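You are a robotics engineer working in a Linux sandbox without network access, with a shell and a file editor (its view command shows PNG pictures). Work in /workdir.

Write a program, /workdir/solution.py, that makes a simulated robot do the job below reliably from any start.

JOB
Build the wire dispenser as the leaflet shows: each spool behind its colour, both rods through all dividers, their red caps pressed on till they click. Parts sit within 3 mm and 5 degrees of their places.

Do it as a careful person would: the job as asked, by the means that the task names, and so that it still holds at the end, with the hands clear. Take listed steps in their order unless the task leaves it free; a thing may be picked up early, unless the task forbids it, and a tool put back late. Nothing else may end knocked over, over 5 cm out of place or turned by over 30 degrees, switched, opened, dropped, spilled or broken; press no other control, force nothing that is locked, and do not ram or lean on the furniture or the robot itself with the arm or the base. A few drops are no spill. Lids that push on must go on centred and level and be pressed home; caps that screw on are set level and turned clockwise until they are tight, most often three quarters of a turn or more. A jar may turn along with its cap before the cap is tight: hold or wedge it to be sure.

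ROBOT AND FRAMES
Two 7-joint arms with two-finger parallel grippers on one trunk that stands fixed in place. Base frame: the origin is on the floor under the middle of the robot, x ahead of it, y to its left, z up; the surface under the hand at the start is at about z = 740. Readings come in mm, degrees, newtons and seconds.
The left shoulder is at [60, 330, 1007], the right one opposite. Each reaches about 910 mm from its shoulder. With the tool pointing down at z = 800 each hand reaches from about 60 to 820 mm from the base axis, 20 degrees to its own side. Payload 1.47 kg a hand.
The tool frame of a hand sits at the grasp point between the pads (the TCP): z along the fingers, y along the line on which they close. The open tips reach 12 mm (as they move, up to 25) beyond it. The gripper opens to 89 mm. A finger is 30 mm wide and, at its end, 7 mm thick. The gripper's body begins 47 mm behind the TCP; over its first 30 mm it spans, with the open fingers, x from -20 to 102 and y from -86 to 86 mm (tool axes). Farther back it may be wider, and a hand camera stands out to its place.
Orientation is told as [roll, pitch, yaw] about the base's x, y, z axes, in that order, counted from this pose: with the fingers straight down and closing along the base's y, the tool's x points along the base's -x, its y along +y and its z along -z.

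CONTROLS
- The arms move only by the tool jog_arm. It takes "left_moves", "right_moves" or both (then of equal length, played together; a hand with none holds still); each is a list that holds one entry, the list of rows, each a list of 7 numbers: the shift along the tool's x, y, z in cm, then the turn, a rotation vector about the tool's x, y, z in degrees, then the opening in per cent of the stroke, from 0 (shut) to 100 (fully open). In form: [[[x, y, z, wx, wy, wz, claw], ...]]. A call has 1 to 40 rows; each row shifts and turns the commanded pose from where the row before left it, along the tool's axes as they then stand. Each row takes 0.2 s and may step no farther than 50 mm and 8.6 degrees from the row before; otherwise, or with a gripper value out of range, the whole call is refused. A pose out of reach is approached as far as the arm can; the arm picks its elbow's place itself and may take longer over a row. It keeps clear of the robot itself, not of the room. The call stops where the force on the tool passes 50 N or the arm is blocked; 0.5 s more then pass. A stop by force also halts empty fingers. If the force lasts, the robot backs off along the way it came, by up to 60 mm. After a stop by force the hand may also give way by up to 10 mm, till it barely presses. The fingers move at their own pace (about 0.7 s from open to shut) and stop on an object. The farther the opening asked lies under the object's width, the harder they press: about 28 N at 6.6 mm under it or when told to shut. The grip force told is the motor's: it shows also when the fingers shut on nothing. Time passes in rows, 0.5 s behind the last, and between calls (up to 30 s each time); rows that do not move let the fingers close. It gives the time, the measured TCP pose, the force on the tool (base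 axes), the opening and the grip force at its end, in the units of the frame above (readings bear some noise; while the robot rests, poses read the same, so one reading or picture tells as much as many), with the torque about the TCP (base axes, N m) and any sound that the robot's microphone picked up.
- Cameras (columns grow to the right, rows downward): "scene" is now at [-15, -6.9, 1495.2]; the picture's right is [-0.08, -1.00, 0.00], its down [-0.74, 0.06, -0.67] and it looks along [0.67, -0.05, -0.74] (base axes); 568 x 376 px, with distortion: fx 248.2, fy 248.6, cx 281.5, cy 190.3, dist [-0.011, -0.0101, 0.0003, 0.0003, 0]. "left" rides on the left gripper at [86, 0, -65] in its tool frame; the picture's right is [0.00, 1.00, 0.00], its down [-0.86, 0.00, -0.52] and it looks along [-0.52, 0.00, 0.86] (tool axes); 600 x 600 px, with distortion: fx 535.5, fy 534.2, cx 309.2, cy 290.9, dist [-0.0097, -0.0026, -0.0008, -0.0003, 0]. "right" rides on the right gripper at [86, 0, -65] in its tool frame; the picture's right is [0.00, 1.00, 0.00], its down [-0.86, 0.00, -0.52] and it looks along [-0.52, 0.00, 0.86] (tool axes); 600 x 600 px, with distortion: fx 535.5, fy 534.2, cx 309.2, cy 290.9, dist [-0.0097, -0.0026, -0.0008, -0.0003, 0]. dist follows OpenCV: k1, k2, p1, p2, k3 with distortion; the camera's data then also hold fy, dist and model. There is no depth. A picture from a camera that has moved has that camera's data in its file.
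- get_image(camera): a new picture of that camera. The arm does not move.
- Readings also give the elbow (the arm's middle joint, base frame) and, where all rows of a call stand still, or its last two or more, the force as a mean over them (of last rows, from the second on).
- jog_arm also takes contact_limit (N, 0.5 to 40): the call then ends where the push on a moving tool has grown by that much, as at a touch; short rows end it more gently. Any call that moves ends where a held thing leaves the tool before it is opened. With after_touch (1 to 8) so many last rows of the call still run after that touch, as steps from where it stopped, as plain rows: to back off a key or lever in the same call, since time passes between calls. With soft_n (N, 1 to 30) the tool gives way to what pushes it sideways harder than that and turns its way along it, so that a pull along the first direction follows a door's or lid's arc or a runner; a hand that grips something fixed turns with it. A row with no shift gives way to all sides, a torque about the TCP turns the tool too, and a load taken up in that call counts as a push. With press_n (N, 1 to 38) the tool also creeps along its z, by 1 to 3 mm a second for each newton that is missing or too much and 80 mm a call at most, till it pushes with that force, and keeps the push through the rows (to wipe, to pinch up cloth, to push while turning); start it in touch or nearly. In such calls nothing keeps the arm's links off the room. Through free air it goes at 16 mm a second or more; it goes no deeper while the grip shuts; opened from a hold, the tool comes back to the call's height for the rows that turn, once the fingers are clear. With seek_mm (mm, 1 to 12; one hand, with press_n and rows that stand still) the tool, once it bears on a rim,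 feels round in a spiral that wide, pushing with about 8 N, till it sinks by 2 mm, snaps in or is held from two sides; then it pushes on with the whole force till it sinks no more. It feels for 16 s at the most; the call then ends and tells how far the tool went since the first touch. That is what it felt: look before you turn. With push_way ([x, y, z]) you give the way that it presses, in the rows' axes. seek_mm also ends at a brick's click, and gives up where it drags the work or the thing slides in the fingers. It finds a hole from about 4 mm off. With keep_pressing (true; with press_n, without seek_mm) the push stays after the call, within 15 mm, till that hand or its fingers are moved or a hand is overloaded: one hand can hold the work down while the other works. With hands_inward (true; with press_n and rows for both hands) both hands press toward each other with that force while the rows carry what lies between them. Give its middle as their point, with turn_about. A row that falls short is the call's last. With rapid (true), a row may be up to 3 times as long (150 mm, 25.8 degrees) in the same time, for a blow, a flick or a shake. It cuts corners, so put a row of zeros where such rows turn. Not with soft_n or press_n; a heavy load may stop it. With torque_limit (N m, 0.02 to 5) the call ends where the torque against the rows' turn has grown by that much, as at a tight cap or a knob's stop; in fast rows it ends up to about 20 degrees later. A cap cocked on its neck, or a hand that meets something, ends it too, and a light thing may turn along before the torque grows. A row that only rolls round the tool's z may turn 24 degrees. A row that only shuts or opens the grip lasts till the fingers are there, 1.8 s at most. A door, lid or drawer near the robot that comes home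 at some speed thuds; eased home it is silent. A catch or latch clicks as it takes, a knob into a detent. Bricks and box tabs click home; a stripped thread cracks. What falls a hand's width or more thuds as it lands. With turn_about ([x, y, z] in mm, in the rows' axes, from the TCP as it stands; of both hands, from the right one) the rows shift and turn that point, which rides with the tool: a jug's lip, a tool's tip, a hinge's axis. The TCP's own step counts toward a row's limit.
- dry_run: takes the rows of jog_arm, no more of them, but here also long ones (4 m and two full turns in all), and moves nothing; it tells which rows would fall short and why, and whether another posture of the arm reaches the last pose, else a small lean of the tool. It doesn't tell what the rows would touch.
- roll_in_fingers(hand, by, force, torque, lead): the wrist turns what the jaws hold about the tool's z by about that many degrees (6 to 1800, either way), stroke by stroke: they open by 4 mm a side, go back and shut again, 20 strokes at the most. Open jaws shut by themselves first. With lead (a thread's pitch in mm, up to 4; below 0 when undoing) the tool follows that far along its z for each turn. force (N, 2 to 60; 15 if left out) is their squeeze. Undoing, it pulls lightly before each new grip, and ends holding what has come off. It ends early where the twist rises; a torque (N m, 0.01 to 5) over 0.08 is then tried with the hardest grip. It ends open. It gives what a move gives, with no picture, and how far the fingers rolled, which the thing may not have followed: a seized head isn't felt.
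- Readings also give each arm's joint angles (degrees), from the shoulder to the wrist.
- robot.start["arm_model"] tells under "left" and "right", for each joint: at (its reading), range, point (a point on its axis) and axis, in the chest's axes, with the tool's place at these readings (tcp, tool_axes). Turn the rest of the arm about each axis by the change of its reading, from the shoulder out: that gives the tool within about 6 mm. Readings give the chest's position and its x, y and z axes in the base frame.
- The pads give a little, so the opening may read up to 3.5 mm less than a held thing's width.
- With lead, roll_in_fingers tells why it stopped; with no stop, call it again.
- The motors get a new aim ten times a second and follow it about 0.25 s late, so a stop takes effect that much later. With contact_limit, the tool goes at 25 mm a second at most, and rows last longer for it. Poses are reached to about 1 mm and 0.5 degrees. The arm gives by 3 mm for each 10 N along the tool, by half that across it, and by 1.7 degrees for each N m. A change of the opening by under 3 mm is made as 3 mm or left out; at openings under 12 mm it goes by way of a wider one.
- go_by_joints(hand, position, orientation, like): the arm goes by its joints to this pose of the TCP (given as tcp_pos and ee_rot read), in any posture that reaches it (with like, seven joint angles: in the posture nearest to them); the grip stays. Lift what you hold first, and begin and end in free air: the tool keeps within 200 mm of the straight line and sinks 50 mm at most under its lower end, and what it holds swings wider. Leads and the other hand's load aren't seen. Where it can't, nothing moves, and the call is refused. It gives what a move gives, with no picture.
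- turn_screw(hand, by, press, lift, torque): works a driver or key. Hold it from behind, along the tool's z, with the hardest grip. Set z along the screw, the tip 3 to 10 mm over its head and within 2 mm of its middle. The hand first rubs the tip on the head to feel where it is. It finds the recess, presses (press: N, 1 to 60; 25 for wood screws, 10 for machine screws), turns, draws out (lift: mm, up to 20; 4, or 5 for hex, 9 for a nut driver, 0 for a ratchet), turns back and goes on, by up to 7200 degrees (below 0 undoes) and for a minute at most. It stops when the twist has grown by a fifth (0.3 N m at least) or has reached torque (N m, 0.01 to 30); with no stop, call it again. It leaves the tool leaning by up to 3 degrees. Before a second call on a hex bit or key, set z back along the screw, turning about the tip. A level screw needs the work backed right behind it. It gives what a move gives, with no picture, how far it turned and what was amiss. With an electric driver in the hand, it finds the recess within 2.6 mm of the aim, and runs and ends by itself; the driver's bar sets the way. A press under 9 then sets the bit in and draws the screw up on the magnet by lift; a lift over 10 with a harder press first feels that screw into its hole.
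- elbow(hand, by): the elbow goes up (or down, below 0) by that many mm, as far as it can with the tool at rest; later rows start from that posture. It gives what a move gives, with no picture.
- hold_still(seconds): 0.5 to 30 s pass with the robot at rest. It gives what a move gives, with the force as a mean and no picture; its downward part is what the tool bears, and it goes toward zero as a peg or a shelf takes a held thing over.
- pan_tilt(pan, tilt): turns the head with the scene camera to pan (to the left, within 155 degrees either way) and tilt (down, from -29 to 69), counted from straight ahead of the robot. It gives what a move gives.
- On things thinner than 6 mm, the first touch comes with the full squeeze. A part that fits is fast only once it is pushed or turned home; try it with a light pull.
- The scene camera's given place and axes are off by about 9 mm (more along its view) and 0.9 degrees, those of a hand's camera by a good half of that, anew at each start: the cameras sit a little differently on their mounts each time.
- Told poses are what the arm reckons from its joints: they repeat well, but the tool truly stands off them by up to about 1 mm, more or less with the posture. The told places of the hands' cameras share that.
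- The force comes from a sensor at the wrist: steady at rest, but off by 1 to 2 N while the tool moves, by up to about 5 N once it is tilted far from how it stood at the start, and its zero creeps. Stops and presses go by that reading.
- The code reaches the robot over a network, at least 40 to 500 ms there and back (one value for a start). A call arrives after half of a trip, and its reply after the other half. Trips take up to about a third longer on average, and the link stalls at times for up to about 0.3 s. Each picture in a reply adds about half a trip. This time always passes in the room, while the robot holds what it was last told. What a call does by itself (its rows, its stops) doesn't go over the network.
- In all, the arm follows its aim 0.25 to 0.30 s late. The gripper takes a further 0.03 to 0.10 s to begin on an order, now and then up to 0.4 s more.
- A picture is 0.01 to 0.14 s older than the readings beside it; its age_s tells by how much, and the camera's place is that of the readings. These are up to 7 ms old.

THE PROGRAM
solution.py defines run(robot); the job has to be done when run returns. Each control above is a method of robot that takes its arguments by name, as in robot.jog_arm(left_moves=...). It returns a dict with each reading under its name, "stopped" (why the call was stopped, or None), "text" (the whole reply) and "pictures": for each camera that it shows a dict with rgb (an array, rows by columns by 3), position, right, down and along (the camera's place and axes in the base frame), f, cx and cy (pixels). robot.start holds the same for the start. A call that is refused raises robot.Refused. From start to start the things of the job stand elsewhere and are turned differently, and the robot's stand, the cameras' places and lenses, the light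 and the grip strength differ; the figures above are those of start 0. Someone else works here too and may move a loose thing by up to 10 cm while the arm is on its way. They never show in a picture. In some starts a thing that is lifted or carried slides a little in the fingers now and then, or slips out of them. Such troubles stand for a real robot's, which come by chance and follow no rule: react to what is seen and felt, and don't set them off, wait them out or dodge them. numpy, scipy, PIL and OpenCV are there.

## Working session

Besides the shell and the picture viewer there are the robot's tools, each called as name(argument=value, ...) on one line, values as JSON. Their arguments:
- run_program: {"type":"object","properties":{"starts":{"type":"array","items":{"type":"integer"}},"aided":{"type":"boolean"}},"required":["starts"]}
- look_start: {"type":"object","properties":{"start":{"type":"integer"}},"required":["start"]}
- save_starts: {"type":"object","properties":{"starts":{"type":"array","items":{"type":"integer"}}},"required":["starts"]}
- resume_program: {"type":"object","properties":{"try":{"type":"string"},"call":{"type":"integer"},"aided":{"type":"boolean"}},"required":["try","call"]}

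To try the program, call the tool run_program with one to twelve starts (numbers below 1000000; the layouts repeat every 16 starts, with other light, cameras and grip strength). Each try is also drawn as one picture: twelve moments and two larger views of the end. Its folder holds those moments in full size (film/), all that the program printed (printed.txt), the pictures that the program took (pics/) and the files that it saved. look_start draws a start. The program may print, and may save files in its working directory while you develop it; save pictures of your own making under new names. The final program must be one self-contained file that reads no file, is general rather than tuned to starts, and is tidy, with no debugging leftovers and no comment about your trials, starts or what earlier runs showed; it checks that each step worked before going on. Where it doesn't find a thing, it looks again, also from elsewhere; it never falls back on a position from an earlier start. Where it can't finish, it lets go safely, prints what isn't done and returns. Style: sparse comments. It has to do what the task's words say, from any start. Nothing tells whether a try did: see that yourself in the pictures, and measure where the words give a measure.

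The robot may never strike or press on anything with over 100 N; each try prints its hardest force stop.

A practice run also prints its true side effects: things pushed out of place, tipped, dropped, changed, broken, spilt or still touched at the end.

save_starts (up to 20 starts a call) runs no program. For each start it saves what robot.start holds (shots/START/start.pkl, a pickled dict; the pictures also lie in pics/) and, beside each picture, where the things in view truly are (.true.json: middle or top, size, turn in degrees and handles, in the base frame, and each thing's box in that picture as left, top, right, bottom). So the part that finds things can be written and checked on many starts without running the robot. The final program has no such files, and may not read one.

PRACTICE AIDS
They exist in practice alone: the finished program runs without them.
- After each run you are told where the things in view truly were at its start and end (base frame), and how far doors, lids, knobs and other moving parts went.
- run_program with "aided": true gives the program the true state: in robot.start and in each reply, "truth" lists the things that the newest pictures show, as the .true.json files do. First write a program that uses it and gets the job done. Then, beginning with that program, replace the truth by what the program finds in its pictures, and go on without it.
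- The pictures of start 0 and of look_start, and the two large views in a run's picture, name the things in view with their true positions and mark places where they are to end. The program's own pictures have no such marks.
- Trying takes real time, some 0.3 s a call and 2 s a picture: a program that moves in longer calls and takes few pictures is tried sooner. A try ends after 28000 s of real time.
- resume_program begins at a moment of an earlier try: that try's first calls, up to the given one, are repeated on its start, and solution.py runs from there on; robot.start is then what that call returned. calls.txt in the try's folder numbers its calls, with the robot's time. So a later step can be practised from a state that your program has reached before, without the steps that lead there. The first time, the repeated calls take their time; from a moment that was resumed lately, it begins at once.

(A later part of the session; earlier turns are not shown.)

```bash
cd /workdir && ls -la . src dev runs && wc -l src/*.py && cat build.sh && cat src/10_geom.py src/20_shapes.py
```

```text
.:
total 76
drwxr-xr-x  8 agent agent  4096 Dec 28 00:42 .
drwxr-xr-x 22 root  root   4096 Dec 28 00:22 ..
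-rwxr-xr-x  1 agent agent   140 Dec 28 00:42 build.sh
drwxr-xr-x  2 agent agent  4096 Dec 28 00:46 dev
drwxr-xr-x  2 agent agent  4096 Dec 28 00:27 pics
drwxr-xr-x 11 agent agent  4096 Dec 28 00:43 runs
drwxr-xr-x 18 agent agent  4096 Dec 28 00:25 shots
-rw-r--r--  1 agent agent 37281 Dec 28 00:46 solution.py
drwxr-xr-x  2 agent agent  4096 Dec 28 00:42 src
drwxr-xr-x  3 agent agent  4096 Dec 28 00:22 start0

dev:
total 120
drwxr-xr-x 2 agent agent  4096 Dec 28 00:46 .
drwxr-xr-x 8 agent agent  4096 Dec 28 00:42 ..
-rw-r--r-- 1 agent agent  2652 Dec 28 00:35 base.py
-rw-r--r-- 1 agent agent   949 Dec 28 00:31 cal0.pkl
-rw-r--r-- 1 agent agent  1125 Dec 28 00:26 e1.py
-rw-r--r-- 1 agent agent  2288 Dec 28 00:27 e2.py
-rw-r--r-- 1 agent agent  2059 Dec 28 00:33 e3.py
-rw-r--r-- 1 agent agent   945 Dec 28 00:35 e4.py
-rw-r--r-- 1 agent agent  1406 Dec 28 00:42 m1.py
-rw-r--r-- 1 agent agent   811 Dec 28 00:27 mont.py
-rw-r--r-- 1 agent agent  2237 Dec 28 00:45 rec.py
-rw-r--r-- 1 agent agent  1623 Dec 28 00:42 shim.py
-rw-r--r-- 1 agent agent 34252 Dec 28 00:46 sol.py
-rw-r--r-- 1 agent agent   333 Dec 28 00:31 t1.py
-rw-r--r-- 1 agent agent  1771 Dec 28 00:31 t2.py
-rw-r--r-- 1 agent agent   979 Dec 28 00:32 t3.py
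-rw-r--r-- 1 agent agent   626 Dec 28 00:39 t4.py
-rw-r--r-- 1 agent agent   527 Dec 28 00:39 t5.py
-rw-r--r-- 1 agent agent   501 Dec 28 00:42 t6.py
-rw-r--r-- 1 agent agent   121 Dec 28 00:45 t7.py
-rw-r--r-- 1 agent agent   843 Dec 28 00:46 t8.py
-rw-r--r-- 1 agent agent  3935 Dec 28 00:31 vis.py

runs:
total 44
drwxr-xr-x 11 agent agent 4096 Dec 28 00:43 .
drwxr-xr-x  8 agent agent 4096 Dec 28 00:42 ..
drwxr-xr-x  3 agent agent 4096 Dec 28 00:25 002_start1
drwxr-xr-x  4 agent agent 4096 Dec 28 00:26 003_start0
drwxr-xr-x  4 agent agent 4096 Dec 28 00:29 004_start0
drwxr-xr-x  4 agent agent 4096 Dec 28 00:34 005_start0
drwxr-xr-x  4 agent agent 4096 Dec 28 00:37 006_start0
drwxr-xr-x  4 agent agent 4096 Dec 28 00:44 007_start0
drwxr-xr-x  4 agent agent 4096 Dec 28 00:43 007_start11
drwxr-xr-x  4 agent agent 4096 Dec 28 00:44 007_start3
drwxr-xr-x  4 agent agent 4096 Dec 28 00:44 007_start6

src:
total 56
drwxr-xr-x 2 agent agent  4096 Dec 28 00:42 .
drwxr-xr-x 8 agent agent  4096 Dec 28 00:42 ..
-rw-r--r-- 1 agent agent  2045 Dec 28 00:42 10_geom.py
-rw-r--r-- 1 agent agent  5814 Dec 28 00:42 20_shapes.py
-rw-r--r-- 1 agent agent  8542 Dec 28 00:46 30_view.py
-rw-r--r-- 1 agent agent 12511 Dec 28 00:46 40_find.py
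-rw-r--r-- 1 agent agent  5340 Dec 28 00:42 50_arm.py
   93 src/10_geom.py
  143 src/20_shapes.py
  183 src/30_view.py
  255 src/40_find.py
  118 src/50_arm.py
  792 total
#!/bin/bash
# build.sh [extra files]: development build
cd /workdir; cat src/*.py "$@" dev/shim.py > solution.py; cat src/*.py > dev/sol.py
"""Builds the wire dispenser: dividers, spools, rods, caps. Lengths in mm, angles in degrees."""
import itertools

import cv2
import numpy as np
from scipy.optimize import least_squares, linear_sum_assignment
from scipy.spatial.transform import Rotation

TABLE_Z = 740.0
BASE_H = 22.0
SLOT_DEPTH = 14.0
PITCH = 35.0
SLOTS = [(2.5 - i) * PITCH for i in range(6)]
BAYS = [(2 - i) * PITCH for i in range(5)]
DIVIDER_H = 82.0
TOP = DIVIDER_H - SLOT_DEPTH
HOLE_X, HOLE_Z = 23.0, TOP - 11.0
AXLE_Z = TOP - 38.0
OUTER = SLOTS[0] + 4.0
SHAFT, HEAD = 197.0, 15.0
CAP_L = 17.0
STROKE = 88.8
HUES = {'red': 0.0, 'yellow': 46.0, 'green': 150.0, 'blue': 216.0}
COLOURS = [*HUES, 'black']


class Trouble(Exception):
    pass


# ---------------------------------------------------------------- poses (4 x 4)

def frame(p=(0, 0, 0), R=np.eye(3)):
    T = np.eye(4)
    T[:3, :3], T[:3, 3] = R, p
    return T


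def shift(x=0.0, y=0.0, z=0.0):
    return frame((x, y, z))


def turn(x=0.0, y=0.0, z=0.0):
    return frame(R=Rotation.from_rotvec([x, y, z], degrees=True).as_matrix())


def nudge(v):
    return shift(*v[:3]) @ turn(*v[3:6])


def offset(T):
    return np.r_[T[:3, 3], Rotation.from_matrix(T[:3, :3]).as_rotvec(degrees=True)]


def inv(T):
    return frame(-T[:3, :3].T @ T[:3, 3], T[:3, :3].T)


def apply(T, P):
    return np.asarray(P, float) @ T[:3, :3].T + T[:3, 3]


def heading(T):
    return np.degrees(np.arctan2(T[1, 0] - T[0, 1], T[0, 0] + T[1, 1]))


def level(T):
    return shift(*T[:3, 3]) @ turn(z=heading(T))


def wrap(angle, period=360.0):
    return (angle + period / 2) % period - period / 2


def unit(v):
    return v / np.maximum(np.linalg.norm(v, axis=-1, keepdims=True), 1e-9)


def apart(A, B):
    return np.linalg.norm(A[:3, 3] - B[:3, 3])


DOWN = frame(R=np.diag([-1.0, 1.0, -1.0]))


def tool(yaw, lean=0.0):
    """Fingers down at this yaw, then swung toward the camera's side by lean."""
    return turn(z=yaw) @ DOWN @ turn(y=lean)


def tip_reach(opening):
    return 25.0 - 13.0 * (opening / STROKE) ** 2.6


# ---------------------------------------------------------------- edge models of the parts

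class Shape:
    """Edge points with their tangents and the normals of the two faces that meet there."""

    def __init__(self, boxes):
        self.boxes = boxes
        self.rows = np.zeros((0, 4, 3))
        self.tubes = []

    def line(self, a, b, n1, n2, gap=4.0):
        a, b = np.array(a, float), np.array(b, float)
        length = np.linalg.norm(b - a)
        count = max(3, int(length / gap))
        end = min(2.0, 0.3 * length) / length
        self.add([(a + (b - a) * t, unit(b - a), n1, n2) for t in np.linspace(end, 1 - end, count)])

    def outline(self, corners, normal, side=1.0, gap=4.0):
        corners = np.array(corners, float)
        for a, b in zip(corners, np.roll(corners, -1, 0)):
            wall = unit(np.cross(b - a, normal)) * side if side else normal
            self.line(a, b, normal, wall, gap)

    def rim(self, centre, radius, facing, side=1.0, count=32):
        face = np.array([0.0, facing, 0.0])
        for a in np.arange(count) * 2 * np.pi / count:
            out = np.array([np.cos(a), 0.0, np.sin(a)])
            self.add([(centre + radius * out, (-out[2], 0, out[0]), face, out * side if side else face)])

    def tube(self, radius, y0, y1, gap=4.0):
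        self.tubes += [(radius, y) for y in np.linspace(y0, y1, max(2, int(abs(y1 - y0) / gap)))]

    def add(self, rows):
        self.rows = np.concatenate([self.rows, np.array(rows, float)])

    def seen_from(self, eye):
        P, T, N1, N2 = self.rows.transpose(1, 0, 2)
        sight = unit(eye - P)
        a, b = (sight * N1).sum(1), (sight * N2).sum(1)
        # A crease beside a face seen at a grazing angle blurs into that face's far edge.
        keep = (np.maximum(a, b) > 0.12) & ~((np.minimum(a, b) > 0.0) & (np.minimum(a, b) < 0.15))
        P, T = P[keep], T[keep]
        if self.tubes:
            radius, y = np.array(self.tubes).T
            spread = np.arccos(np.minimum(radius / np.hypot(eye[0], eye[2]), 1.0))
            for way in (-1, 1):
                a = np.arctan2(eye[2], eye[0]) + way * spread
                P = np.vstack([P, np.c_[radius * np.cos(a), y, radius * np.sin(a)]])
                T = np.vstack([T, np.tile([0.0, 1.0, 0.0], (len(y), 1))])
        return P, T

    def solid(self, pose, grow=1.0):
        return [(pose, np.array(lo) - grow, np.array(hi) + grow) for lo, hi in self.boxes]


def rectangle(x0, x1, y0, y1):
    return [(x0, y0, 0), (x1, y0, 0), (x1, y1, 0), (x0, y1, 0)]


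def base_shape():
    """Origin in the middle of the top; the colour tags lie along the -x edge."""
    s, up = Shape([((-58, -108, -BASE_H), (58, 108, 0))]), (0, 0, 1)
    s.outline(rectangle(-57.85, 57.85, -107.6, 107.6), up, 0, 5.0)
    for y in SLOTS:
        s.outline(rectangle(-42.45, 42.45, y - 4.42, y + 4.42), up, 0, 8.0)
    for y in BAYS:
        s.line((-46, y - 12, 0.2), (-46, y + 12, 0.2), up, up)
        for side in (-12, 12):
            s.line((-58, y + side, 0.2), (-46, y + side, 0.2), up, up)
    return s


def divider_shape():
    """Origin in the middle of the foot; y runs through the sheet."""
    s = Shape([((-42, -4, 0), (42, 4, DIVIDER_H))])
    half = [(41.9, 0), (41.9, 75.8), (35, 82), (9, 82), (4.5, 74), (4.5, 40)]
    ring = half + [(-x, z) for x, z in half[::-1]]
    for facing in (-1, 1):
        s.outline([(x, 3.95 * facing, z) for x, z in ring], (0, facing, 0), -facing, 3.0)
        for x in (-HOLE_X, HOLE_X):
            s.rim(np.array([x, 4.0 * facing, DIVIDER_H - 11]), 3.8, facing, 0, 12)
    ring = np.array([(x, 0, z) for x, z in ring], float)
    walls = unit(np.cross(np.roll(ring, -1, 0) - ring, (0, -1, 0)))
    for i, corner in enumerate(ring):
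        s.line(corner - (0, 4, 0), corner + (0, 4, 0), walls[i - 1], walls[i], 2.0)
    return s


def spool_shape():
    """Origin in the middle; y is the axis."""
    s = Shape([((-25, -12.5, -25), (25, 12.5, 25))])
    for facing in (-1, 1):
        s.rim(np.array([0, 12.5 * facing, 0]), 25.0, facing, count=56)
        s.tube(25.0, 10.8 * facing, 11.8 * facing)
        s.tube(4.0, 15.3 * facing, 16.3 * facing)
    s.tube(22.3, -7, 7, 2.5)
    return s


def rod_shape():
    """Origin at the head's shoulder; y runs to the tip."""
    s = Shape([((-3, 0, -3), (3, SHAFT, 3)), ((-8, -HEAD, -8), (8, 0, 8))])
    s.tube(3.0, 3, SHAFT - 4, 3.0)
    s.tube(8.0, -HEAD + 2, -2, 2.0)
    s.rim(np.zeros(3), 8.0, 1, count=24)
    s.rim(np.array([0, -HEAD, 0]), 8.0, -1, count=24)
    return s


def cap_shape():
    """Origin in the middle; the bore opens toward -y."""
    s = Shape([((-8, -CAP_L / 2, -8), (8, CAP_L / 2, 8))])
    s.tube(8.0, -7, 7, 1.5)
    for facing in (-1, 1):
        s.rim(np.array([0, facing * CAP_L / 2, 0]), 8.0, facing, count=36)
    s.rim(np.array([0, -CAP_L / 2, 0]), 3.3, -1, 0, 16)
    return s


BASE, DIVIDER, SPOOL, ROD, CAP = base_shape(), divider_shape(), spool_shape(), rod_shape(), cap_shape()


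def hand_solid(pose, opening):
    o, tip = opening / 2, tip_reach(opening)
    boxes = [((-35, -90, -160), (35, 90, -40))]
    for lo, hi in (((-16, o - 0.5, tip - 20), (16, o + 8.5, tip + 1)), ((-17, o - 0.5, -45), (17, o + 24, tip - 17))):
        boxes += [(lo, hi), ((lo[0], -hi[1], lo[2]), (hi[0], -lo[1], hi[2]))]
    return [(pose, np.array(lo, float), np.array(hi, float)) for lo, hi in boxes]


def hidden(eye, P, solids):
    out = np.zeros(len(P), bool)
    for pose, lo, hi in solids:
        back = inv(pose)
        start = apply(back, eye)
        way = apply(back, P) - start
        way[np.abs(way) < 1e-9] = 1e-9
        a, b = (lo - start) / way, (hi - start) / way
        enter, leave = np.minimum(a, b).max(1), np.maximum(a, b).min(1)
        out |= (enter < leave) & (enter < 1) & (leave > 0)
    return out
```

```bash
cd /workdir && cat src/30_view.py src/40_find.py
```

```text
# ---------------------------------------------------------------- pictures

class View:
    """A picture with its camera's pose and the solids known to stand in it, all in one frame."""

    def __init__(self, picture, mount=np.eye(4), gains=np.ones(3), solids=()):
        u, _, vt = np.linalg.svd(np.array([picture[k] for k in ('right', 'down', 'along')], float).T)
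        self.told = frame(picture['position'], u @ vt)
        self.pose = self.told @ mount
        self.focal = np.array([picture['f'], picture.get('fy', picture['f'])], float)
        self.centre = np.array([picture['cx'], picture['cy']], float)
        self.dist = np.array(picture.get('dist', np.zeros(5)), float)
        self.solids = list(solids)
        rgb = cv2.GaussianBlur(np.asarray(picture['rgb'], np.float32), (0, 0), 0.8) * np.float32(gains)
        self.rgb = rgb * np.float32(70.0 / max(rgb.mean(), 1.0))
        self.size = np.array(rgb.shape[1::-1])
        self.hsv = cv2.cvtColor(cv2.GaussianBlur(self.rgb, (0, 0), 0.9), cv2.COLOR_RGB2HSV)
        self.gradients = {}

    @property
    def eye(self):
        return self.pose[:3, 3]

    def move_by(self, T):
        self.pose = T @ self.pose
        self.solids = [(T @ pose, lo, hi) for pose, lo, hi in self.solids]

    def project(self, P):
        q = (np.asarray(P, float) - self.eye) @ self.pose[:3, :3]
        depth = np.maximum(q[..., 2], 1.0)
        x, y = np.clip(q[..., 0] / depth, -1.6, 1.6), np.clip(q[..., 1] / depth, -1.6, 1.6)
        k1, k2, p1, p2, k3 = self.dist
        r2 = x * x + y * y
        g = 1 + r2 * (k1 + r2 * (k2 + r2 * k3))
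        bent = np.stack([x * g + 2 * p1 * x * y + p2 * (r2 + 2 * x * x),
                         y * g + p1 * (r2 + 2 * y * y) + 2 * p2 * x * y], -1)
        return bent * self.focal + self.centre

    def on_level(self, uv, z):
        K = np.array([[self.focal[0], 0, self.centre[0]], [0, self.focal[1], self.centre[1]], [0, 0, 1]])
        flat = cv2.undistortPoints(np.array(uv, float).reshape(-1, 1, 2), K, self.dist)[:, 0]
        ray = np.c_[flat, np.ones(len(flat))] @ self.pose[:3, :3].T
        return self.eye + ray * ((z - self.eye[2]) / np.minimum(ray[:, 2], -0.05))[:, None]

    def inside(self, uv, margin=0):
        return ((uv >= margin) & (uv <= self.size - 1 - margin)).all(-1)

    def shows(self, P, solids=(), margin=4):
        return self.inside(self.project(P), margin) & ~hidden(self.eye, P, self.solids + list(solids))

    def colour_at(self, P):
        return sample(self.rgb, self.project(P))

    def slopes(self, blur):
        if blur not in self.gradients:
            soft = cv2.GaussianBlur(np.log(self.rgb + 12), (0, 0), blur)
            self.gradients[blur] = [cv2.Sobel(soft, -1, *d) * blur / 8 for d in ((1, 0), (0, 1))]
        return self.gradients[blur]

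    def plan(self, z, step):
        """The picture as a map of the level z: the points, their colours, and which of them are seen."""
        rim = self.on_level(np.array([(0, 0), (0, 1), (1, 0), (1, 1)]) * (self.size - 1), z)[:, :2]
        lo, hi = np.maximum(rim.min(0), self.eye[:2] - 450), np.minimum(rim.max(0), self.eye[:2] + 450)
        x, y = np.meshgrid(np.arange(lo[0], hi[0], step), np.arange(lo[1], hi[1], step))
        P = np.stack([x, y, np.full_like(x, z)], -1)
        return P, self.colour_at(P), self.shows(P.reshape(-1, 3), margin=1).reshape(x.shape)


def sample(image, uv):
    uv = np.asarray(uv, np.float32)
    flat = uv.reshape(-1, 2)
    padded = np.resize(flat, (len(flat) // 1000 + 1, 1000, 2))
    out = cv2.remap(image, padded, None, cv2.INTER_LINEAR, borderMode=cv2.BORDER_REPLICATE)
    return out.reshape(-1, *image.shape[2:])[:len(flat)].reshape(*uv.shape[:-1], *image.shape[2:])


def visible_edges(shape, view, pose, solids):
    P, T = shape.seen_from(apply(inv(pose), view.eye))
    keep = view.shows(apply(pose, P), solids, margin=6)
    return P[keep], T[keep]


def find_edges(view, pose, P, T, reach):
    """For each model point, the best colour step within reach pixels across its edge."""
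    uv = view.project(apply(pose, P))
    along = unit(view.project(apply(pose, P + 0.3 * T)) - uv)
    across = np.c_[-along[:, 1], along[:, 0]]
    s = np.arange(-reach - 1, reach + 1.01, 0.5)
    grid = uv[:, None] + s[:, None] * across[:, None]
    profile = np.mean([sample(view.rgb, grid + k * along[:, None]) for k in (-2, -1, 0, 1, 2)], 0)
    step = np.linalg.norm(profile[:, 2:] - profile[:, :-2], axis=2)
    floor = 0.035 * np.linalg.norm(profile[:, 2:-2], axis=2) + 1.5
    a, b, c, s = step[:, :-2], step[:, 1:-1], step[:, 2:], s[2:-2]
    merit = np.where((b >= a) & (b >= c) & (b > floor), np.sqrt(b) * np.exp(-0.7 * (s / reach) ** 2), 0)
    i = np.arange(len(P)), merit.argmax(1)
    at = s[i[1]] + 0.25 * (a[i] - c[i]) / np.minimum(a[i] - 2 * b[i] + c[i], -1e-6)
    return uv + at[:, None] * across, across, merit[i] > 0, at


def misfit(view, pose, P, uv, across):
    return ((view.project(apply(pose, P)) - uv) * across).sum(1)


def match(shape, view, pose, solids, reach):
    P, T = visible_edges(shape, view, pose, solids)
    if not len(P):
        return P, np.zeros((0, 2)), np.zeros((0, 2))
    uv, across, found, _ = find_edges(view, pose, P, T, reach)
    return P[found], uv[found], across[found]


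def support(shape, views, pose, solids=()):
    """The share of the model's visible edge points that lie on an edge in the pictures."""
    hits = []
    for view in views:
        P, T = visible_edges(shape, view, pose, solids)
        if len(P):
            _, _, found, at = find_edges(view, pose, P, T, 3)
            hits += list(found & (np.abs(at) < 1.3))
    return np.sum(hits) / max(len(hits), 20)


def solve(residuals, x, prior, scale):
    """Gauss-Newton with Cauchy weights; prior is the spread allowed to each unknown."""
    for _ in range(4):
        r = residuals(x)
        J = np.stack([(residuals(x + 1e-3 * e) - r) / 1e-3 for e in np.eye(len(x))], 1)
        w = 1 / (1 + (r / scale) ** 2) / max(scale, 1.0) ** 2 if scale else np.ones(len(r))
        x = x - np.linalg.solve(J.T @ (J * w[:, None]) + np.diag(prior ** -2.0), J.T @ (w * r) + x / prior ** 2)
    return x


def fit(shape, views, pose, prior, solids=(), reaches=(8, 5, 3, 2)):
    x, prior = np.zeros(6), np.array(prior, float)
    for reach in reaches:
        pairs = [(view, match(shape, view, pose @ nudge(x), solids, reach)) for view in views]

        def residuals(x):
            at = pose @ nudge(x)
            return np.concatenate([misfit(view, at, *m) for view, m in pairs])

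        x = solve(residuals, x, prior, max(0.6, reach / 4))
    pose = pose @ nudge(x)
    return pose, support(shape, views, pose, solids)


def outline_score(view, trials, P, T, blur):
    gx, gy = view.slopes(blur)
    uv, ahead = (view.project(np.einsum('nij,mj->nmi', trials[:, :3, :3], Q) + trials[:, None, :3, 3])
                 for Q in (P, P + T))
    along = unit(ahead - uv)
    gx, gy = sample(gx, uv), sample(gy, uv)
    across = np.linalg.norm(gy * along[..., :1] - gx * along[..., 1:], axis=-1)
    lengthwise = np.linalg.norm(gx * along[..., :1] + gy * along[..., 1:], axis=-1)
    return (view.inside(uv) * (across - lengthwise) / (across + lengthwise + 0.12)).mean(1)


def vote(shape, views, pose, trials, solids=(), blur=2.0):
    """How well the outline lies on edges at each of the trial poses near pose."""
    total = np.zeros(len(trials))
    for view in views:
        P, T = visible_edges(shape, view, pose, solids)
        if len(P) >= 8:
            pick = np.linspace(0, len(P) - 1, min(len(P), 110)).astype(int)
            total += outline_score(view, trials, P[pick], T[pick], blur)
    return total


def search(shape, views, pose, spans, prior, solids=(), keep=4):
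    """Tries a grid of offsets (half span, step) about pose and fits the best few."""
    axes = [np.arange(-span, span + 1e-6, step) if span else [0.0] for span, step in spans]
    grid = np.array(list(itertools.product(*axes)))
    trials = np.tile(np.eye(4), (len(grid), 1, 1))
    trials[:, :3, 3], trials[:, :3, :3] = grid[:, :3], Rotation.from_rotvec(grid[:, 3:], degrees=True).as_matrix()
    trials = pose @ trials
    score, steps, fits = vote(shape, views, pose, trials, solids), np.array([s for _, s in spans]), []
    for _ in range(keep):
        best = score.argmax()
        fits.append(fit(shape, views, trials[best], prior, solids, (6, 4, 3, 2)))
        score[(np.abs(grid - grid[best]) < 1.5 * steps + 1e-6).all(1)] = -np.inf
    return max(fits, key=lambda f: f[1])


# ---------------------------------------------------------------- finding things

def traits(rgb):
    """Blueness and greyness, which hardly depend on the light."""
    log = np.log(rgb + 4)
    blue = log[..., 2] - log[..., 0]
    return blue, log.mean(-1)


def spot_base(view, top_z, loaded):
    """Candidate poses of the base, by matching its plan against the picture's."""
    step = 2.0
    P, rgb, seen = view.plan(top_z, step)
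    blue, light = traits(rgb)
    table = np.median(np.sort(blue[seen])[seen.sum() // 2:])
    plain = np.clip((table - blue) / 0.45, 0, 1)
    bright = np.clip((light - np.median(light[seen]) + 0.35) / 0.35, 0, 1)
    tinted = np.clip((np.ptp(np.log(rgb + 4), axis=-1) - 0.75) / 0.4, 0, 1)
    grey = np.where(seen, 2 * plain * bright * (1 - tinted) - 1, 0).astype(np.float32)
    half = 70
    grey = cv2.copyMakeBorder(grey, half, half, half, half, cv2.BORDER_CONSTANT)
    u, v = np.meshgrid(*[np.arange(-half, half + 1) * step] * 2)
    found = []
    for yaw in range(-180, 180, 4):
        c, s = np.cos(np.radians(yaw)), np.sin(np.radians(yaw))
        x, y = c * u + s * v, c * v - s * u
        plate = (abs(x) < 58) & (abs(y) < 108)
        middle = (abs(x) < 42) & (abs(y) < OUTER)
        tags = plate & (x < -46) & (abs(y) < 82) & (abs(wrap(y, PITCH)) < 12)
        slots = middle & (abs(wrap(y + PITCH / 2, PITCH)) < 4.4)
        around = (abs(x) < 68) & (abs(y) < 118) & ~plate
        margin = plate & ~tags & ~middle
        pattern = margin / margin.sum() - 0.6 * around / around.sum() - 0.4 * tags / tags.sum()
        if not loaded:
            pattern += 0.5 * (middle & ~slots) / (middle & ~slots).sum() - 0.5 * slots / slots.sum()
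        score = cv2.matchTemplate(grey, pattern.astype(np.float32), cv2.TM_CCORR)
        at = np.unravel_index(score.argmax(), score.shape)
        found.append((score[at] / (2 if loaded else 3), shift(*P[at]) @ turn(z=yaw)))
    found.sort(key=lambda f: -f[0])
    return [pose for score, pose in found[:3] if score > 0.35]


def base_in(view, top_z, loaded=False, solids=lambda pose: ()):
    prior = (10, 10, 1.0 if loaded else 10, 0.5, 0.5, 4)
    fits = [fit(BASE, [view], pose, prior, solids(pose), (10, 6, 3, 2)) for pose in spot_base(view, top_z, loaded)]
    pose, share = max(fits, key=lambda f: f[1], default=(None, 0))
    return pose if share > 0.7 else None


def calibrate(views, poses):
    """The camera's true seat on the hand and the base's pose, from the base as found in each view."""
    pairs = [match(BASE, view, pose, (), 2) for view, pose in zip(views, poses)]
    mount, base = inv(views[0].told) @ views[0].pose, level(poses[0])
    prior = np.r_[5, 5, 8, 0.7, 0.7, 0.7, 20, 20, 20, 0.1, 0.1, 5, [0.35, 0.35, 0.35, 0.08, 0.08, 0.08] * len(views)]

    def residuals(x):
        out = []
        for view, pair, wobble in zip(views, pairs, x[12:].reshape(-1, 6)):
            view.pose = view.told @ mount @ nudge(x[:6])
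            out.append(misfit(view, base @ nudge(x[6:12]) @ nudge(wobble), *pair))
        return np.concatenate(out)

    x = solve(residuals, solve(residuals, np.zeros(len(prior)), prior, None), prior, 0.8)
    if np.median(np.abs(residuals(x))) > 0.7 or np.abs(x[12:] / prior[12:]).max() > 6:
        return None
    return mount @ nudge(x[:6]), level(base @ nudge(x[6:12]))


def white_gains(view, base):
    P = apply(base, [(x, y, 0) for x in range(-36, 37, 8) for y in BAYS])
    grey = np.median(view.colour_at(P[view.shows(P)]), 0)
    return grey.mean() / grey


def colour_costs(rgb, white):
    """How unlike each of the five colours a sample is."""
    hue, saturation, value = cv2.cvtColor(np.float32([[rgb]]), cv2.COLOR_RGB2HSV)[0, 0]
    chroma = saturation * value / white
    pale = max(0.0, 1 - chroma / 0.16)
    return [abs(wrap(hue - h)) / 40 + 2 * pale for h in HUES.values()] + [chroma / 0.12 + max(0, value / white - 0.55)]


def tag_colours(view, base):
    """The colour of each bay, from left to right."""
    white = np.median(view.colour_at(apply(base, [(-40, y, 0) for y in BAYS])))
    tags = [np.median(view.colour_at(apply(base, [(x, y + d, 0) for x in (-55, -52, -49) for d in (-7, 0, 7)])), 0)
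            for y in BAYS]
    costs = np.array([colour_costs(rgb, white) for rgb in tags])
    return [COLOURS[i] for i in linear_sum_assignment(costs)[1]]


def wire_colour(view, pose):
    eye = apply(inv(pose), view.eye)
    angles = np.arctan2(eye[2], eye[0]) + np.linspace(-0.7, 0.7, 9)

    def band(radius, ys):
        return view.colour_at(apply(pose, [(radius * np.cos(a), y, radius * np.sin(a)) for a in angles for y in ys]))

    white = np.percentile(band(25, (-11.3, 11.3)).min(1), 65)
    wire = np.median(band(22.3, (-4, -2, 0, 2, 4)), 0)
    costs = colour_costs(wire, white)
    return COLOURS[int(np.argmin(costs))] if min(costs) < 1.2 and white > 1.25 * wire.min() else None


def masks(view):
    """Pixel classes, with the hands and the leaflet left out."""
    hue, saturation, value = cv2.split(view.hsv)
    table = (abs(wrap(hue - 212)) < 22) & (saturation > 0.2)
    level_v, level_s = (np.median(c[table]) if table.any() else np.median(c) for c in (value, saturation))
    u, v = np.meshgrid(*(np.arange(0, n, 4) for n in view.size))
    ground = view.on_level(np.c_[u.ravel(), v.ravel()], TABLE_Z)
    free = cv2.resize(np.uint8(~hidden(view.eye, ground, view.solids)).reshape(u.shape), tuple(view.size))
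    paper = np.uint8((saturation < 0.16) & (value > 0.85 * level_v))
    for outline in cv2.findContours(cv2.morphologyEx(paper, cv2.MORPH_CLOSE, np.ones((5, 5))),
                                    cv2.RETR_EXTERNAL, cv2.CHAIN_APPROX_SIMPLE)[0]:
        if cv2.contourArea(outline) > 4000 and not view.inside(outline[:, 0], 2).all():
            cv2.fillConvexPoly(free, cv2.convexHull(outline), 0)
    classes = {
        'red': (abs(wrap(hue)) < 14) & (saturation > 0.4) & (value > 0.35 * level_v),
        'yellow': (abs(hue - 47) < 9) & (saturation > 0.62) & (value > 0.3 * level_v),
        'green': (abs(hue - 150) < 22) & (saturation > 0.45) & (value > 0.25 * level_v),
        'blue': (abs(hue - 218) < 14) & (saturation > min(level_s + 0.14, 0.72)) & (value > 0.3 * level_v),
        'black': (value < 0.42 * level_v) & (saturation * value < 0.1 * level_v),
        'wood': (abs(hue - 36) < 22) & (saturation > 0.17),
    }
    return {name: mask & (free > 0) for name, mask in classes.items()}


def blobs(view, mask, z, least, most, thin=4.0):
    """Middles, at the level z, of the mask's patches whose area in mm2 lies in a range."""
    scale = (view.eye[2] - z) / view.focal[0]
    size = max(2, int(round(thin / scale)))
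    mask = cv2.morphologyEx(np.uint8(mask), cv2.MORPH_CLOSE, np.ones((3, 3)))
    mask = cv2.morphologyEx(mask, cv2.MORPH_OPEN, cv2.getStructuringElement(cv2.MORPH_ELLIPSE, (size, size)))
    _, _, stats, middles = cv2.connectedComponentsWithStats(mask)
    out = []
    for area, uv in zip(stats[1:, cv2.CC_STAT_AREA], middles[1:]):
        P = view.on_level(uv, z)[0]
        if least < area * (((P - view.eye) @ view.pose[:3, 2]) / view.focal[0]) ** 2 < most:
            out.append(P)
    return out


def any_heading(shape, view, P, headings, spans, prior, keep=3):
    """Like search, for a thing of unknown heading near the point P."""
    grid = np.array(list(itertools.product(*[np.arange(-s, s + 1e-6, d) for s, d in spans])))
    best = []
    for yaw in headings:
        pose = shift(*P) @ turn(z=yaw)
        trials = np.tile(pose, (len(grid), 1, 1))
        trials[:, :3, 3] = apply(pose, grid)
        score = vote(shape, [view], pose, trials)
        best.append((score.max(), trials[score.argmax()]))
    best.sort(key=lambda b: -b[0])
    return max((fit(shape, [view], pose, prior) for _, pose in best[:keep]), key=lambda f: f[1])


def distinct(found, gap):
    out = []
    for item in sorted(found, key=lambda f: -f[1]):
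        if all(apart(item[0], other[0]) > gap for other in out):
            out.append(item)
    return out


def upright_dividers(view, table_z):
    wood, step, found = masks(view)['wood'], 1.5, []
    P, rgb, seen = view.plan(table_z + 86, step)
    warm = (sample(np.float32(wood), view.project(P)) * seen).astype(np.float32)
    soft = cv2.GaussianBlur(np.log(rgb + 12), (0, 0), 0.7)
    gx, gy = (cv2.Sobel(soft, -1, *d) / 8 for d in ((1, 0), (0, 1)))
    u, v = np.meshgrid(*[np.arange(-30, 31) * step] * 2)
    best, heads = np.zeros(warm.shape), np.zeros(warm.shape)
    for yaw in range(-90, 90, 3):
        c, s = np.cos(np.radians(yaw)), np.sin(np.radians(yaw))
        x, y = c * u + s * v, c * v - s * u
        ears = (abs(x) > 7) & (abs(x) < 40)
        across, along = (np.linalg.norm(a * gx + b * gy, axis=-1) for a, b in ((-s, c), (c, s)))
        edge = np.float32(seen * (across - along) / (across + along + 0.04))
        sides = [ears * np.clip(1 - abs(y - side) / step, 0, 1) for side in (-4, 4)]
        ends = np.clip(1 - abs(abs(x) - 41) / 3, 0, 1) * (abs(y) < 3.5)
        crown = ears * (abs(y) < 3.0) * 1.0
        a, b, tips, filled = (cv2.filter2D(image, -1, np.float32(k / k.sum()))
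                              for image, k in ((edge, sides[0]), (edge, sides[1]), (-edge, ends), (warm, crown)))
        score = (0.5 * (a + b) + np.minimum(a, b) + 0.5 * tips) * (filled > 0.85)
        heads[score > best], best = yaw, np.maximum(best, score)
    for _ in range(14):
        at = np.unravel_index(best.argmax(), best.shape)
        if best[at] < 0.45:
            break
        pose = shift(*P[at][:2], table_z + 4) @ turn(z=heads[at])
        near = apply(inv(pose), P)
        best[(abs(near[..., 0]) < 50) & (abs(near[..., 1]) < 7)] = 0
        found.append(upright_divider([view], pose, table_z, 9))
    return distinct([f for f in found if f[1] > 0.62], 20)


def upright_divider(views, pose, table_z, span):
    """Fits a standing divider by its upper part, which its neighbours and the rack leave in view."""
    floor = [(level(pose), np.array([-200, -200, -50.0]), np.array([200, 200, 56.0]))]
    return search(DIVIDER, views, pose, [(span, 3), (span / 2, 1.5), (3, 3), (0, 1), (0, 1), (3, 3)],
                  (5, 3, 3, 0.4, 0.4, 2), floor, keep=2)


def rolling_spools(view, table_z):
    """Spools that stand on their rims, as (pose, support, colour)."""
    classes, found = masks(view), []
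    for colour in COLOURS:
        for P in blobs(view, classes[colour], table_z + 46, 330, 1700, 8):
            sight = unit(P - view.eye)
            P = P + sight * (table_z + 29 - P[2]) / sight[2]
            pose, share = any_heading(SPOOL, view, P, range(-90, 90, 10), [(6, 3), (8, 2), (0, 1)], (5, 5, 3, 1, 0.01, 6))
            if share > 0.55 and wire_colour(view, pose) == colour:
                found.append((pose, share, colour))
    return distinct(found, 20)


def lying_rods(view, table_z):
    found = []
    for P in blobs(view, masks(view)['black'], table_z + 20, 70, 520, 6):
        yaws = np.arange(-180, 180, 1.0)
        trials = [shift(*P) @ turn(z=yaw) @ shift(x, HEAD / 2, 0) for yaw in yaws for x in (-3, -1.5, 0, 1.5, 3)]
        sides = np.array([(x, y, 0) for x in (-3, 3) for y in np.arange(8, SHAFT - 5, 6.0)])
        score = outline_score(view, np.array(trials), sides, np.tile([0, 1.0, 0], (len(sides), 1)), 1.2)
        if score.max() > 0.2:
            pose, share = lying_rod([view], trials[score.argmax()], 6)
            if share > 0.6 and steel(view, pose):
                found.append((pose, share))
    return distinct(found, 10)


def steel(view, pose):
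    """Whether a grey shaft and a black head lie at this pose."""
    shaft, head = (apply(pose, [(0, y, 0) for y in ys]) for ys in (np.arange(8, SHAFT - 5, 5.0), (-11, -7.5, -4)))
    shaft = view.colour_at(shaft[view.shows(shaft)])
    if len(shaft) < 10:
        return False
    grey = np.mean(np.ptp(shaft, axis=1) < 0.35 * shaft.max(1)) > 0.7
    return grey and (not view.shows(head).all() or np.median(view.colour_at(head)) < 0.7 * np.median(shaft))


def lying_rod(views, pose, span):
    return search(ROD, views, pose, [(span / 2, 1), (span, 2), (0, 1), (0, 1), (0, 1), (1, 0.5)],
                  (3, 3, 6, 1.0, 0.01, 2), keep=2)


def lying_caps(view, table_z):
    found = []
    for P in blobs(view, masks(view)['red'], table_z + 16, 130, 480, 6):
        pose, share = any_heading(CAP, view, P, range(-90, 90, 10), [(2, 1), (2, 1), (0, 1)], (3, 3, 6, 2, 0.01, 8))
        if share > 0.6:
            found.append((pose, share))
    return distinct(found, 10)
```

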